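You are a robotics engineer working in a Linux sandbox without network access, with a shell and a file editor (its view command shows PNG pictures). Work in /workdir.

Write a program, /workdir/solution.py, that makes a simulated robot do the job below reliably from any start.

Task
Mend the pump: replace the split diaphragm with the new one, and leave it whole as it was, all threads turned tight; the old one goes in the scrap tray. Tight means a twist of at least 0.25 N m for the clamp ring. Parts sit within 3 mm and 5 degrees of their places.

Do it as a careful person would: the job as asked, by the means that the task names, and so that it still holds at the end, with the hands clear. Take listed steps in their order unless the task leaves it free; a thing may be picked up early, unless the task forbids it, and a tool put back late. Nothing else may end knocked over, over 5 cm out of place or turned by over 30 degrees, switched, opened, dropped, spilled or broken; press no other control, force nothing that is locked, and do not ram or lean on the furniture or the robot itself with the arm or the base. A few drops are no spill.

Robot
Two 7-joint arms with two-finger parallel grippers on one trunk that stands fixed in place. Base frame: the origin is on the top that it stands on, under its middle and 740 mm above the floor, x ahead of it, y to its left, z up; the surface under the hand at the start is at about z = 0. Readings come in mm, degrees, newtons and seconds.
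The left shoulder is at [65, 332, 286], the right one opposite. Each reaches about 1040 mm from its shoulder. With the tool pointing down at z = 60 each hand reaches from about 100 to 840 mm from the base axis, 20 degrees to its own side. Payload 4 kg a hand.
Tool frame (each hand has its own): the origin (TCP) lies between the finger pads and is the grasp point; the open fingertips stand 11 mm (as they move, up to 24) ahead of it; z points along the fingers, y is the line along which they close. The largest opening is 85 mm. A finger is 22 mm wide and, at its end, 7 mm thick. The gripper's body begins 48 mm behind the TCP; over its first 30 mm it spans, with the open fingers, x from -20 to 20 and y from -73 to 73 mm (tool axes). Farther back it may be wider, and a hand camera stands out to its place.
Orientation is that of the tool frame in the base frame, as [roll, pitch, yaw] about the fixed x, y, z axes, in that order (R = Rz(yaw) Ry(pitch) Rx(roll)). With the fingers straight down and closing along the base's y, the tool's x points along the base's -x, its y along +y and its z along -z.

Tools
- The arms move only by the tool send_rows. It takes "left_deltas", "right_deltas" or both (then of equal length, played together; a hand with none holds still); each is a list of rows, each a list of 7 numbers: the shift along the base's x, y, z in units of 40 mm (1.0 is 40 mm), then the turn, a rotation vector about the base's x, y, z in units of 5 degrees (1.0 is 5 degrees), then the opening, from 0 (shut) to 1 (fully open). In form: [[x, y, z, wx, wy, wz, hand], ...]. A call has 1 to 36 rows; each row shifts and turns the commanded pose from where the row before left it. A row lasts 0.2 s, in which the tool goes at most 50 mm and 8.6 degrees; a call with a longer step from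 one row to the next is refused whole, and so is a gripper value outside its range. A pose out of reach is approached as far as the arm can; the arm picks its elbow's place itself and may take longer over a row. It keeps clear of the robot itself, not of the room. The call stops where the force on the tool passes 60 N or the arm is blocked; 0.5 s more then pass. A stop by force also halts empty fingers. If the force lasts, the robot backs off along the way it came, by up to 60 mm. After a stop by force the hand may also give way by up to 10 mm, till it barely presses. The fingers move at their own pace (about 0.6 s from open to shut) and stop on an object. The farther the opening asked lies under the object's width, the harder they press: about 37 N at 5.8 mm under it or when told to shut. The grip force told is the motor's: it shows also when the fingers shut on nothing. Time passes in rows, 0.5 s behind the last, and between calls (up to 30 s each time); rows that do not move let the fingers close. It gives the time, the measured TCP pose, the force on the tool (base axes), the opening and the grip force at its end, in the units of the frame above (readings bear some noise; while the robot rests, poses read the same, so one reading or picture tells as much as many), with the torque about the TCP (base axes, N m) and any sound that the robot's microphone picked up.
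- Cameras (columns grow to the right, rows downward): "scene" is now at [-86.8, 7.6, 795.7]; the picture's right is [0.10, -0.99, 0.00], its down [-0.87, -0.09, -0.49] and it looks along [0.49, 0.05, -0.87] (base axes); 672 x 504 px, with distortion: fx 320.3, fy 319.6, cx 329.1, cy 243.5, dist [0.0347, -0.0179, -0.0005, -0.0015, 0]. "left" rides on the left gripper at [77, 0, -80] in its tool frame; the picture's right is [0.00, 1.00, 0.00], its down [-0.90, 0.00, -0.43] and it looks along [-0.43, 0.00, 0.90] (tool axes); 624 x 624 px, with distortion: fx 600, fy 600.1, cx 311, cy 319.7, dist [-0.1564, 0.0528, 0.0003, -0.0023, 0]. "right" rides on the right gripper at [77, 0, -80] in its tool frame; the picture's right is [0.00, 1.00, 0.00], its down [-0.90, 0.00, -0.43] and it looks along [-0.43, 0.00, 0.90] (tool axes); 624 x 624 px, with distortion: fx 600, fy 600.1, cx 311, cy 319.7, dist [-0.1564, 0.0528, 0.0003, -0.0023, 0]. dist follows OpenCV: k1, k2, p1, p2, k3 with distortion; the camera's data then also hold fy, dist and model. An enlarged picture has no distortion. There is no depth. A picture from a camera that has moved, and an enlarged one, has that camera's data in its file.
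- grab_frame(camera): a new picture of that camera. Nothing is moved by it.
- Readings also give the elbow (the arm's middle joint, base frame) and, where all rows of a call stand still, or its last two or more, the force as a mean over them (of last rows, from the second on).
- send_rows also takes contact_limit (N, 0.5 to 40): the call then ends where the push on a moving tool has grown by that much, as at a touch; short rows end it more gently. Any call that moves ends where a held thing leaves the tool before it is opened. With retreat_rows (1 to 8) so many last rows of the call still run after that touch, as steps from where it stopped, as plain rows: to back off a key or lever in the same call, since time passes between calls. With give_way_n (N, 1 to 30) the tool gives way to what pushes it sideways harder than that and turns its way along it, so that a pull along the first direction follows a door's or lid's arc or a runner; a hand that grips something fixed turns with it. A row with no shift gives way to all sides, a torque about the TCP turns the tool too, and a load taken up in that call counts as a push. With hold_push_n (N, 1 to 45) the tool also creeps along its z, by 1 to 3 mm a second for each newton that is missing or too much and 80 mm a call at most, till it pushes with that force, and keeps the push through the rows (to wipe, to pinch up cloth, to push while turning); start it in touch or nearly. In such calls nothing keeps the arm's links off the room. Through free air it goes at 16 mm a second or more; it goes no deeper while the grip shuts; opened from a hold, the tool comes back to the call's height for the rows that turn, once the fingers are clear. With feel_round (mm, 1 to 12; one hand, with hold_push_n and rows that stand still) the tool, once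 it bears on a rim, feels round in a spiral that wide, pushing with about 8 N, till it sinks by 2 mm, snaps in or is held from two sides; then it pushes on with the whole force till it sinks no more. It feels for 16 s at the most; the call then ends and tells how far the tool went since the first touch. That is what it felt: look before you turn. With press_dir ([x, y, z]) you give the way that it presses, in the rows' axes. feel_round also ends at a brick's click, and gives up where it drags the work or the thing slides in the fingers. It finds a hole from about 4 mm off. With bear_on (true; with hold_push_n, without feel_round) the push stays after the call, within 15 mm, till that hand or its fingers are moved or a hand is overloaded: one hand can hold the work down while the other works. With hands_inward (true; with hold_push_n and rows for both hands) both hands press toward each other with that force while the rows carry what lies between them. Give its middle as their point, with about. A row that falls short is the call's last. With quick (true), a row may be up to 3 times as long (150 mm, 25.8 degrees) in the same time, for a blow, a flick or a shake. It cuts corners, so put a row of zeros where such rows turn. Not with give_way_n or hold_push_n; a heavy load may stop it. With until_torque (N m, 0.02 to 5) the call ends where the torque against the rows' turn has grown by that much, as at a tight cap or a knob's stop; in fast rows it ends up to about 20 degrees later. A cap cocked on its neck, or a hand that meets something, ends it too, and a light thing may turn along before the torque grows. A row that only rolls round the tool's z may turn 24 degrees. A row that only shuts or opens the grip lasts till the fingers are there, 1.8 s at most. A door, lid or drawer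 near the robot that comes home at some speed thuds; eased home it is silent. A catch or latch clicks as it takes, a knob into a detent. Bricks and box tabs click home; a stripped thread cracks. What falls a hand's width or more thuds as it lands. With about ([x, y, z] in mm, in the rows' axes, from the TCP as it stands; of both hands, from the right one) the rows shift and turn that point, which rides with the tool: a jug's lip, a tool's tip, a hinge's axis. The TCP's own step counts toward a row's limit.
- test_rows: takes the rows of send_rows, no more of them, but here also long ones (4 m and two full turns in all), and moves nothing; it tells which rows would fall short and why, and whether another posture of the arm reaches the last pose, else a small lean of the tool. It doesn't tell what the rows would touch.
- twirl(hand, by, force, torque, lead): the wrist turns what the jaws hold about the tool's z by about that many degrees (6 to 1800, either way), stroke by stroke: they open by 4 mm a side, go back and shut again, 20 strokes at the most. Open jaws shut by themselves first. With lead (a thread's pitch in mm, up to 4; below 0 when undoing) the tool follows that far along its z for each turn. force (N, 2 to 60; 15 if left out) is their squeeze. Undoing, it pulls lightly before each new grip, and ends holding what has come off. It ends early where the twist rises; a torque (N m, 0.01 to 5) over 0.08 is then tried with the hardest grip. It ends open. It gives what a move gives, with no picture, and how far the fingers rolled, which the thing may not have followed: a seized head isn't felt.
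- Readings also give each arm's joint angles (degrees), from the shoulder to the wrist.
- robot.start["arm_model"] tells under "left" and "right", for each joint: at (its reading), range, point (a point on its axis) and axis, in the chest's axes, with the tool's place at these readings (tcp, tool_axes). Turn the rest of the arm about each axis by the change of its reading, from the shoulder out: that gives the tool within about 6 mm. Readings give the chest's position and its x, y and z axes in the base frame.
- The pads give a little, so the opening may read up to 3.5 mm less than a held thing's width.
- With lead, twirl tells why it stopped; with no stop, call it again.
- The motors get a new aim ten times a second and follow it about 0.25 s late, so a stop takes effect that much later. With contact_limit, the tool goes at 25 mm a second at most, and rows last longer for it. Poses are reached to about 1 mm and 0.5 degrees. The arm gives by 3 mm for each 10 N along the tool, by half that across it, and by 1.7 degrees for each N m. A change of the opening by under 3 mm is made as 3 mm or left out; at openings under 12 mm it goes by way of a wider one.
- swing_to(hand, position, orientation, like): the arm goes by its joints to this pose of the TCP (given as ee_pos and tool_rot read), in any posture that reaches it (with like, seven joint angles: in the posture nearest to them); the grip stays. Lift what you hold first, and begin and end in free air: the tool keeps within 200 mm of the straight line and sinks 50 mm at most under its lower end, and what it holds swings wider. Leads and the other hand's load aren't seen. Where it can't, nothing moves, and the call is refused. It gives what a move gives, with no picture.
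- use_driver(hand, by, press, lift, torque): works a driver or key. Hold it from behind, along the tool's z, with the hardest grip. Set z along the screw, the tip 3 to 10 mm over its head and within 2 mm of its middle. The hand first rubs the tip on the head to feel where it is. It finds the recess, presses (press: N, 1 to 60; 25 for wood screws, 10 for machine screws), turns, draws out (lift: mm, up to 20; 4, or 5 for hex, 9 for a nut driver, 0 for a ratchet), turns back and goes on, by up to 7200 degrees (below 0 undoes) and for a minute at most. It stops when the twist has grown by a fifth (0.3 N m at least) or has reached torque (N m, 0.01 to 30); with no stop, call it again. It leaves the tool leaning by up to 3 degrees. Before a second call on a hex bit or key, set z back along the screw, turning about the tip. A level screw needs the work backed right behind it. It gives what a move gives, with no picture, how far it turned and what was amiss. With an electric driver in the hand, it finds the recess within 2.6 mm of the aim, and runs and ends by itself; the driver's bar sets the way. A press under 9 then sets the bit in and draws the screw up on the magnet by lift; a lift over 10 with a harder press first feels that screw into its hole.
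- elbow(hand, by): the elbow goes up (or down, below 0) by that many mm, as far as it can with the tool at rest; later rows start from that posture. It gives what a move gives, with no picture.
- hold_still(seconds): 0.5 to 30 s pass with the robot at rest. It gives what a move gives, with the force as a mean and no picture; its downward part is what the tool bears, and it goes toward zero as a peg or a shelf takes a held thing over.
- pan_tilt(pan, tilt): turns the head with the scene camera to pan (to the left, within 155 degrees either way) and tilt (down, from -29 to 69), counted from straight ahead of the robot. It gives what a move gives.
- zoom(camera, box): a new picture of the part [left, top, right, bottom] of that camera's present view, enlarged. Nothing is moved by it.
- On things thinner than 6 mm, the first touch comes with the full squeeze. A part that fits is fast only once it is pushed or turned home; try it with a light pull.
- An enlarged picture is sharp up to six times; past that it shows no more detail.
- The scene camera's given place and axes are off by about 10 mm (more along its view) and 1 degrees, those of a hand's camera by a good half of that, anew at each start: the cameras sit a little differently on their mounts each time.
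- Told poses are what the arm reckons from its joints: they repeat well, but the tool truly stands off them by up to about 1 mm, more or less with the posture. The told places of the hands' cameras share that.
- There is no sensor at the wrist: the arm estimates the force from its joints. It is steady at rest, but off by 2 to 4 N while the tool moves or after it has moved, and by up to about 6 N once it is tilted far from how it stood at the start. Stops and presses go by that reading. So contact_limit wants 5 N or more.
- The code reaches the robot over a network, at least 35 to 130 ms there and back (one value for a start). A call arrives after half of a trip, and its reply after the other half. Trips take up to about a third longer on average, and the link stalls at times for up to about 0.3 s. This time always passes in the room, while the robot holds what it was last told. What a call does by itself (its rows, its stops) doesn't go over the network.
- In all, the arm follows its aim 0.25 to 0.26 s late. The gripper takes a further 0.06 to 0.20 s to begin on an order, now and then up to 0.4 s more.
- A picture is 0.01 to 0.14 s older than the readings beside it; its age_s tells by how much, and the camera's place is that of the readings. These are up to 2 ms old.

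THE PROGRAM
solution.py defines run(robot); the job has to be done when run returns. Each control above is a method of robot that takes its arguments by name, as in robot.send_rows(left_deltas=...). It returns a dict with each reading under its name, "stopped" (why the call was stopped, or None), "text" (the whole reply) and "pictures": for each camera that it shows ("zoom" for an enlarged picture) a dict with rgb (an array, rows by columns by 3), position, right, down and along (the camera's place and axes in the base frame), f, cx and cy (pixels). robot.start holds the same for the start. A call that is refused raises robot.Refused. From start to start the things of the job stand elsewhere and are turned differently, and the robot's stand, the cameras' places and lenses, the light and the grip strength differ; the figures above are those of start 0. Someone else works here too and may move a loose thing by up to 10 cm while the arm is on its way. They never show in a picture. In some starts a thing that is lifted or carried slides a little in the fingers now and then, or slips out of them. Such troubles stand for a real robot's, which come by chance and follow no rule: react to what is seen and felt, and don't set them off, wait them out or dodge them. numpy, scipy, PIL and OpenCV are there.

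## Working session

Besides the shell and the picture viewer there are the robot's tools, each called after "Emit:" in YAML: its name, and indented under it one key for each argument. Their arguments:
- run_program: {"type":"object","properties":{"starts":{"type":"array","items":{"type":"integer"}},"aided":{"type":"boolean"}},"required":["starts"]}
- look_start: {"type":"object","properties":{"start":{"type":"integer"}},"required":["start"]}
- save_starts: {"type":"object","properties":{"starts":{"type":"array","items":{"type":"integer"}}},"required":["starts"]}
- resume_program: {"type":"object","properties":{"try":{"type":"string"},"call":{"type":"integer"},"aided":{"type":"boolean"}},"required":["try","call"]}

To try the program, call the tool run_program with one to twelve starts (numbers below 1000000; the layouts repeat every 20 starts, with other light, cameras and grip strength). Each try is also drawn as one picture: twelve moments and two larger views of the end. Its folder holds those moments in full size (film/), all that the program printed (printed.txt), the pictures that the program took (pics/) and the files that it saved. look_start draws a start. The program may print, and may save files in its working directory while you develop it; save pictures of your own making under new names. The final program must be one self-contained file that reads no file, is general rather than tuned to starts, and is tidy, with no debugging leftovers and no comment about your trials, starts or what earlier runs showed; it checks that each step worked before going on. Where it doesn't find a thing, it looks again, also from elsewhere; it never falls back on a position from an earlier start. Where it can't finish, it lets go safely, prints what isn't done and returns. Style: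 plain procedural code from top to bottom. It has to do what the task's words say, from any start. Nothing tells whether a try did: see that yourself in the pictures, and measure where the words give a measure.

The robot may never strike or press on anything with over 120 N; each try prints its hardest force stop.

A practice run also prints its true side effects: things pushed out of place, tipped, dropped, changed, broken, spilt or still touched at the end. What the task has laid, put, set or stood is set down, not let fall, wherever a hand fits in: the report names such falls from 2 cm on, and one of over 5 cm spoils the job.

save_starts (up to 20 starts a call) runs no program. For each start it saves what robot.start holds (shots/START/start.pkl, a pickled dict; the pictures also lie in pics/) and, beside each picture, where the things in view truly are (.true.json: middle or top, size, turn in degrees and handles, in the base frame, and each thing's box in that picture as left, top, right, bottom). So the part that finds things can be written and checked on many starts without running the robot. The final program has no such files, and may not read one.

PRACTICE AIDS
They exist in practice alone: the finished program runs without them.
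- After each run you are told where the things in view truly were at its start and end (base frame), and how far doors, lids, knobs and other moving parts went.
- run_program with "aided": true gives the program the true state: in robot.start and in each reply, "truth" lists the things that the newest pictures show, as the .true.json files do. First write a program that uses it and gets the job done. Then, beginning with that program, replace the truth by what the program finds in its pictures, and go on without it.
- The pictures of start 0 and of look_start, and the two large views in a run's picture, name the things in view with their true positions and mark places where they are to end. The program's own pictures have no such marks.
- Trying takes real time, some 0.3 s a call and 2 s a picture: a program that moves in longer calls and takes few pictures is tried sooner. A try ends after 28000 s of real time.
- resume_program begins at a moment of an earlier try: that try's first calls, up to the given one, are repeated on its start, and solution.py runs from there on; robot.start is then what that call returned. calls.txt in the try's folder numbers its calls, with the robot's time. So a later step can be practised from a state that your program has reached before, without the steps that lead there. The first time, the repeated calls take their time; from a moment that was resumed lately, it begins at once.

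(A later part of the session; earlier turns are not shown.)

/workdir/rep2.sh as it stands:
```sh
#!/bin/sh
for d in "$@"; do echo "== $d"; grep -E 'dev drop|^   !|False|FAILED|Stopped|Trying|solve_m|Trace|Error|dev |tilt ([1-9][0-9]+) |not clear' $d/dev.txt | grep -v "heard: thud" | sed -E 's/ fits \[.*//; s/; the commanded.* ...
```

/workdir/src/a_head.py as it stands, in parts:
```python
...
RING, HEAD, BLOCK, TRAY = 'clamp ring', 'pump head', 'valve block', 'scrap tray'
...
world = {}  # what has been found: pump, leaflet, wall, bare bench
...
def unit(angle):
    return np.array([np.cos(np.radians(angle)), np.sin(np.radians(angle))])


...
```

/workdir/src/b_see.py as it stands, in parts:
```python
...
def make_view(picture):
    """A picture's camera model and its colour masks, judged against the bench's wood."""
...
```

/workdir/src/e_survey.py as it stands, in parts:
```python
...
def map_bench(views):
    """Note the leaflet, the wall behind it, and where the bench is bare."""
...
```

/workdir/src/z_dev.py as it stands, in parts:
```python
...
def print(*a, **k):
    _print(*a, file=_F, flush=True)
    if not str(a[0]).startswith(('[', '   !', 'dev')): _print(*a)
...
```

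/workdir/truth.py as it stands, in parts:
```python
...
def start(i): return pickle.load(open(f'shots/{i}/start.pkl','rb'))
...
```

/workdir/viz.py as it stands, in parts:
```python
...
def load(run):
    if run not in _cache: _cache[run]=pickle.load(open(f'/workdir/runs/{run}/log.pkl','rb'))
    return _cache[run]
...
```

Emit:
run_program:
  starts: [306,312,313,314,315,316,317,318,319,326,324,346]
  aided: true

```text
start 306: the program ran to its end; ended at 462 s after 297 calls; force stops 0; side effects: none; picture: runs/026_start306/film.png
truly, at the start (base frame, mm): new diaphragm middle [627.0, 426.0, 10.0], turned 64.0 degrees; pump head middle [481.0, 509.0, 123.0], turned 45.0 degrees; clamp ring middle [481.0, 509.0, 101.0], turned 45.0 degrees; scrap tray inside top [269.0, 339.0, 4.0], turned 45.0 degrees; pump leaflet middle [405.0, 689.0, 133.0], turned 48.0 degrees; scrap tray middle [269.0, 339.0, 13.0], turned 45.0 degrees
truly, at the end (base frame, mm): pump head middle [481.0, 509.0, 123.0], turned 45.0 degrees; clamp ring middle [481.0, 509.0, 101.0], turned 148.0 degrees; split diaphragm middle [268.0, 339.0, 14.0], turned 17.0 degrees; scrap tray inside top [269.0, 339.0, 4.0], turned 45.0 degrees; pump leaflet middle [405.0, 689.0, 133.0], turned 48.0 degrees; scrap tray middle [269.0, 339.0, 13.0], turned 45.0 degrees
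The pump is mended.
calls 297 pics 34 clock 462.2 real 442

start 312: the program ran to its end; ended at 455 s after 274 calls; force stops 0; side effects: none; picture: runs/026_start312/film.png
truly, at the start (base frame, mm): new diaphragm middle [216.0, -127.0, 10.0], turned 44.0 degrees; pump head middle [220.0, 0.0, 123.0], turned -90.0 degrees; clamp ring middle [220.0, 0.0, 101.0], turned -90.0 degrees; scrap tray inside top [250.0, 270.0, 4.0], turned -90.0 degrees; pump leaflet middle [494.0, -37.0, 133.0], turned -93.0 degrees; scrap tray middle [250.0, 270.0, 13.0], turned -90.0 degrees
truly, at the end (base frame, mm): pump head middle [220.0, 0.0, 123.0], turned -90.0 degrees; clamp ring middle [220.0, 0.0, 101.0], turned 13.0 degrees; split diaphragm middle [250.0, 271.0, 14.0], turned -78.0 degrees; scrap tray inside top [250.0, 270.0, 4.0], turned -90.0 degrees; pump leaflet middle [494.0, -37.0, 133.0], turned -93.0 degrees; scrap tray middle [250.0, 270.0, 13.0], turned -90.0 degrees
The pump is mended.
calls 274 pics 31 clock 454.9 real 436

start 313: the program ran to its end; ended at 464 s after 278 calls; force stops 0; side effects: none; picture: runs/026_start313/film.png
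truly, at the start (base frame, mm): new diaphragm middle [370.0, -355.0, 10.0], turned 75.0 degrees; pump head middle [368.0, -198.0, 123.0], turned -45.0 degrees; clamp ring middle [368.0, -198.0, 101.0], turned -45.0 degrees; scrap tray inside top [198.0, 14.0, 4.0], turned -45.0 degrees; pump leaflet middle [534.0, -135.0, 133.0], turned -45.0 degrees
truly, at the end (base frame, mm): pump head middle [368.0, -198.0, 123.0], turned -45.0 degrees; clamp ring middle [368.0, -198.0, 101.0], turned 64.0 degrees; split diaphragm middle [199.0, 15.0, 14.0], turned -6.0 degrees; scrap tray inside top [198.0, 14.0, 4.0], turned -45.0 degrees; pump leaflet middle [534.0, -135.0, 133.0], turned -45.0 degrees; scrap tray middle [198.0, 14.0, 13.0], turned -45.0 degrees
The pump is mended.
calls 278 pics 31 clock 464.1 real 440

start 314: the program ran to its end; ended at 457 s after 270 calls; force stops 0; side effects: none; picture: runs/026_start314/film.png
truly, at the start (base frame, mm): new diaphragm middle [351.0, -284.0, 10.0], turned 42.0 degrees; pump head middle [270.0, -150.0, 123.0], turned -90.0 degrees; clamp ring middle [270.0, -150.0, 101.0], turned -90.0 degrees; scrap tray inside top [300.0, 120.0, 4.0], turned -90.0 degrees; pump leaflet middle [530.0, -26.0, 133.0], turned -96.0 degrees; scrap tray middle [300.0, 120.0, 13.0], turned -90.0 degrees
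truly, at the end (base frame, mm): pump head middle [270.0, -150.0, 123.0], turned -91.0 degrees; clamp ring middle [270.0, -150.0, 101.0], turned -5.0 degrees; split diaphragm middle [300.0, 122.0, 14.0], turned -73.0 degrees; scrap tray inside top [300.0, 120.0, 4.0], turned -90.0 degrees; pump leaflet middle [530.0, -26.0, 133.0], turned -96.0 degrees; scrap tray middle [300.0, 120.0, 13.0], turned -90.0 degrees; fuse block middle [325.0, 688.0, 9.0], turned -90.0 degrees
The pump is mended.
calls 270 pics 32 clock 456.8 real 421

start 315: the program ran to its end; ended at 520 s after 342 calls; force stops 0; side effects: none; picture: runs/026_start315/film.png
truly, at the start (base frame, mm): new diaphragm middle [266.0, -322.0, 10.0], turned 105.0 degrees; pump head middle [368.0, -269.0, 123.0], turned -45.0 degrees; clamp ring middle [368.0, -269.0, 101.0], turned -45.0 degrees; scrap tray inside top [198.0, -57.0, 4.0], turned -45.0 degrees; pump leaflet middle [535.0, -168.0, 133.0], turned -58.0 degrees
truly, at the end (base frame, mm): pump head middle [368.0, -269.0, 123.0], turned -45.0 degrees; clamp ring middle [368.0, -269.0, 101.0], turned 63.0 degrees; split diaphragm middle [199.0, -57.0, 14.0], turned 4.0 degrees; scrap tray inside top [198.0, -57.0, 4.0], turned -45.0 degrees; pump leaflet middle [535.0, -168.0, 133.0], turned -58.0 degrees; scrap tray middle [198.0, -57.0, 13.0], turned -45.0 degrees
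The pump is mended.
calls 342 pics 36 clock 519.8 real 503

start 316: the program ran to its end; ended at 437 s after 270 calls; force stops 0; side effects: none; picture: runs/026_start316/film.png
truly, at the start (base frame, mm): new diaphragm middle [430.0, -425.0, 10.0], turned -30.0 degrees; pump head middle [438.0, -269.0, 123.0], turned -45.0 degrees; clamp ring middle [438.0, -269.0, 101.0], turned -45.0 degrees; scrap tray inside top [269.0, -57.0, 4.0], turned -45.0 degrees; pump leaflet middle [574.0, -53.0, 133.0], turned -43.0 degrees; scrap tray middle [269.0, -57.0, 13.0], turned -45.0 degrees
truly, at the end (base frame, mm): pump head middle [439.0, -268.0, 123.0], turned -45.0 degrees; clamp ring middle [438.0, -269.0, 101.0], turned 62.0 degrees; split diaphragm middle [270.0, -56.0, 14.0], turned 2.0 degrees; scrap tray inside top [269.0, -57.0, 4.0], turned -45.0 degrees; pump leaflet middle [574.0, -53.0, 133.0], turned -43.0 degrees; scrap tray middle [269.0, -57.0, 13.0], turned -45.0 degrees
The pump is mended.
calls 270 pics 32 clock 437.4 real 420

start 317: the program ran to its end; ended at 456 s after 278 calls; force stops 0; side effects: none; picture: runs/026_start317/film.png
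truly, at the start (base frame, mm): new diaphragm middle [274.0, -25.0, 10.0], turned 134.0 degrees; pump head middle [270.0, -150.0, 123.0], turned -90.0 degrees; clamp ring middle [270.0, -150.0, 101.0], turned -90.0 degrees; scrap tray inside top [300.0, 120.0, 4.0], turned -90.0 degrees; pump leaflet middle [544.0, -43.0, 133.0], turned -89.0 degrees; scrap tray middle [300.0, 120.0, 13.0], turned -90.0 degrees
truly, at the end (base frame, mm): pump head middle [270.0, -150.0, 123.0], turned -90.0 degrees; clamp ring middle [270.0, -150.0, 101.0], turned 5.0 degrees; split diaphragm middle [300.0, 119.0, 14.0], turned -73.0 degrees; scrap tray inside top [300.0, 120.0, 4.0], turned -90.0 degrees; pump leaflet middle [544.0, -43.0, 133.0], turned -89.0 degrees; scrap tray middle [300.0, 120.0, 13.0], turned -90.0 degrees
The pump is mended.
calls 278 pics 32 clock 456.0 real 435

start 318: the program ran to its end; ended at 508 s after 320 calls; force stops 0; side effects: none; picture: runs/026_start318/film.png
truly, at the start (base frame, mm): new diaphragm middle [421.0, -221.0, 10.0], turned 50.0 degrees; pump head middle [332.0, -163.0, 123.0], turned -45.0 degrees; clamp ring middle [332.0, -163.0, 101.0], turned -45.0 degrees; scrap tray inside top [163.0, 49.0, 4.0], turned -45.0 degrees; pump leaflet middle [552.0, -65.0, 133.0], turned -49.0 degrees
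truly, at the end (base frame, mm): new diaphragm middle [332.0, -162.0, 98.0], turned 79.0 degrees; pump head middle [332.0, -163.0, 123.0], turned -45.0 degrees; clamp ring middle [332.0, -163.0, 101.0], turned 62.0 degrees; split diaphragm middle [164.0, 50.0, 14.0], turned 1.0 degrees; scrap tray inside top [163.0, 50.0, 4.0], turned -45.0 degrees; pump leaflet middle [552.0, -65.0, 133.0], turned -49.0 degrees; scrap tray middle [163.0, 50.0, 13.0], turned -45.0 degrees
The pump is mended.
calls 320 pics 35 clock 507.6 real 508

start 319: the program ran to its end; ended at 467 s after 273 calls; force stops 0; side effects: none; picture: runs/026_start319/film.png
truly, at the start (base frame, mm): new diaphragm middle [336.0, -155.0, 10.0], turned -42.0 degrees; pump head middle [220.0, -100.0, 123.0], turned -90.0 degrees; clamp ring middle [220.0, -100.0, 101.0], turned -90.0 degrees; scrap tray inside top [250.0, 170.0, 4.0], turned -90.0 degrees; pump leaflet middle [500.0, 18.0, 133.0], turned -92.0 degrees; scrap tray middle [250.0, 170.0, 13.0], turned -90.0 degrees
truly, at the end (base frame, mm): pump head middle [220.0, -100.0, 123.0], turned -90.0 degrees; clamp ring middle [220.0, -100.0, 101.0], turned 6.0 degrees; split diaphragm middle [250.0, 171.0, 14.0], turned -80.0 degrees; scrap tray inside top [250.0, 170.0, 4.0], turned -90.0 degrees; pump leaflet middle [500.0, 18.0, 133.0], turned -92.0 degrees; scrap tray middle [250.0, 170.0, 13.0], turned -90.0 degrees; fuse block middle [275.0, 738.0, 9.0], turned -90.0 degrees
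The pump is mended.
calls 273 pics 32 clock 466.5 real 431

start 326: the program ran to its end; ended at 465 s after 278 calls; force stops 0; side effects: none; picture: runs/026_start326/film.png
truly, at the start (base frame, mm): new diaphragm middle [627.0, 425.0, 10.0], turned 64.0 degrees; pump head middle [481.0, 509.0, 123.0], turned 45.0 degrees; clamp ring middle [481.0, 509.0, 101.0], turned 45.0 degrees; scrap tray inside top [269.0, 339.0, 4.0], turned 45.0 degrees; pump leaflet middle [405.0, 688.0, 133.0], turned 48.0 degrees; scrap tray middle [269.0, 339.0, 13.0], turned 45.0 degrees
truly, at the end (base frame, mm): pump head middle [481.0, 510.0, 123.0], turned 45.0 degrees; clamp ring middle [481.0, 509.0, 101.0], turned 151.0 degrees; split diaphragm middle [269.0, 339.0, 14.0], turned 17.0 degrees; scrap tray inside top [269.0, 339.0, 4.0], turned 45.0 degrees; pump leaflet middle [405.0, 688.0, 133.0], turned 48.0 degrees; scrap tray middle [269.0, 339.0, 13.0], turned 45.0 degrees
The pump is mended.
calls 278 pics 32 clock 465.0 real 443

start 324: the program ran to its end; ended at 484 s after 288 calls; force stops 0; side effects: none; picture: runs/026_start324/film.png
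truly, at the start (base frame, mm): new diaphragm middle [256.0, -627.0, 10.0], turned 109.0 degrees; pump head middle [220.0, -500.0, 123.0], turned -90.0 degrees; clamp ring middle [220.0, -500.0, 101.0], turned -90.0 degrees; scrap tray inside top [250.0, -230.0, 4.0], turned -90.0 degrees; scrap tray middle [250.0, -230.0, 13.0], turned -90.0 degrees
truly, at the end (base frame, mm): pump head middle [220.0, -500.0, 123.0], turned -89.0 degrees; clamp ring middle [220.0, -500.0, 101.0], turned 17.0 degrees; split diaphragm middle [248.0, -231.0, 14.0], turned -16.0 degrees; scrap tray inside top [250.0, -230.0, 4.0], turned -90.0 degrees; pump leaflet middle [485.0, -569.0, 133.0], turned -93.0 degrees; scrap tray middle [250.0, -230.0, 13.0], turned -90.0 degrees; fuse block middle [275.0, 338.0, 9.0], turned -90.0 degrees
The pump is mended.
calls 288 pics 31 clock 483.4 real 458

start 346: the program ran to its end; ended at 462 s after 279 calls; force stops 0; side effects: none; picture: runs/026_start346/film.png
truly, at the start (base frame, mm): new diaphragm middle [627.0, 426.0, 10.0], turned 64.0 degrees; pump head middle [481.0, 509.0, 123.0], turned 45.0 degrees; clamp ring middle [481.0, 509.0, 101.0], turned 45.0 degrees; scrap tray inside top [269.0, 339.0, 4.0], turned 45.0 degrees; pump leaflet middle [405.0, 689.0, 133.0], turned 48.0 degrees; scrap tray middle [269.0, 339.0, 13.0], turned 45.0 degrees
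truly, at the end (base frame, mm): pump head middle [481.0, 509.0, 123.0], turned 45.0 degrees; clamp ring middle [481.0, 509.0, 101.0], turned 150.0 degrees; split diaphragm middle [268.0, 341.0, 14.0], turned 18.0 degrees; scrap tray inside top [269.0, 339.0, 4.0], turned 45.0 degrees; pump leaflet middle [405.0, 689.0, 133.0], turned 48.0 degrees; scrap tray middle [269.0, 339.0, 13.0], turned 45.0 degrees
The pump is mended.
calls 279 pics 32 clock 462.1 real 433
```

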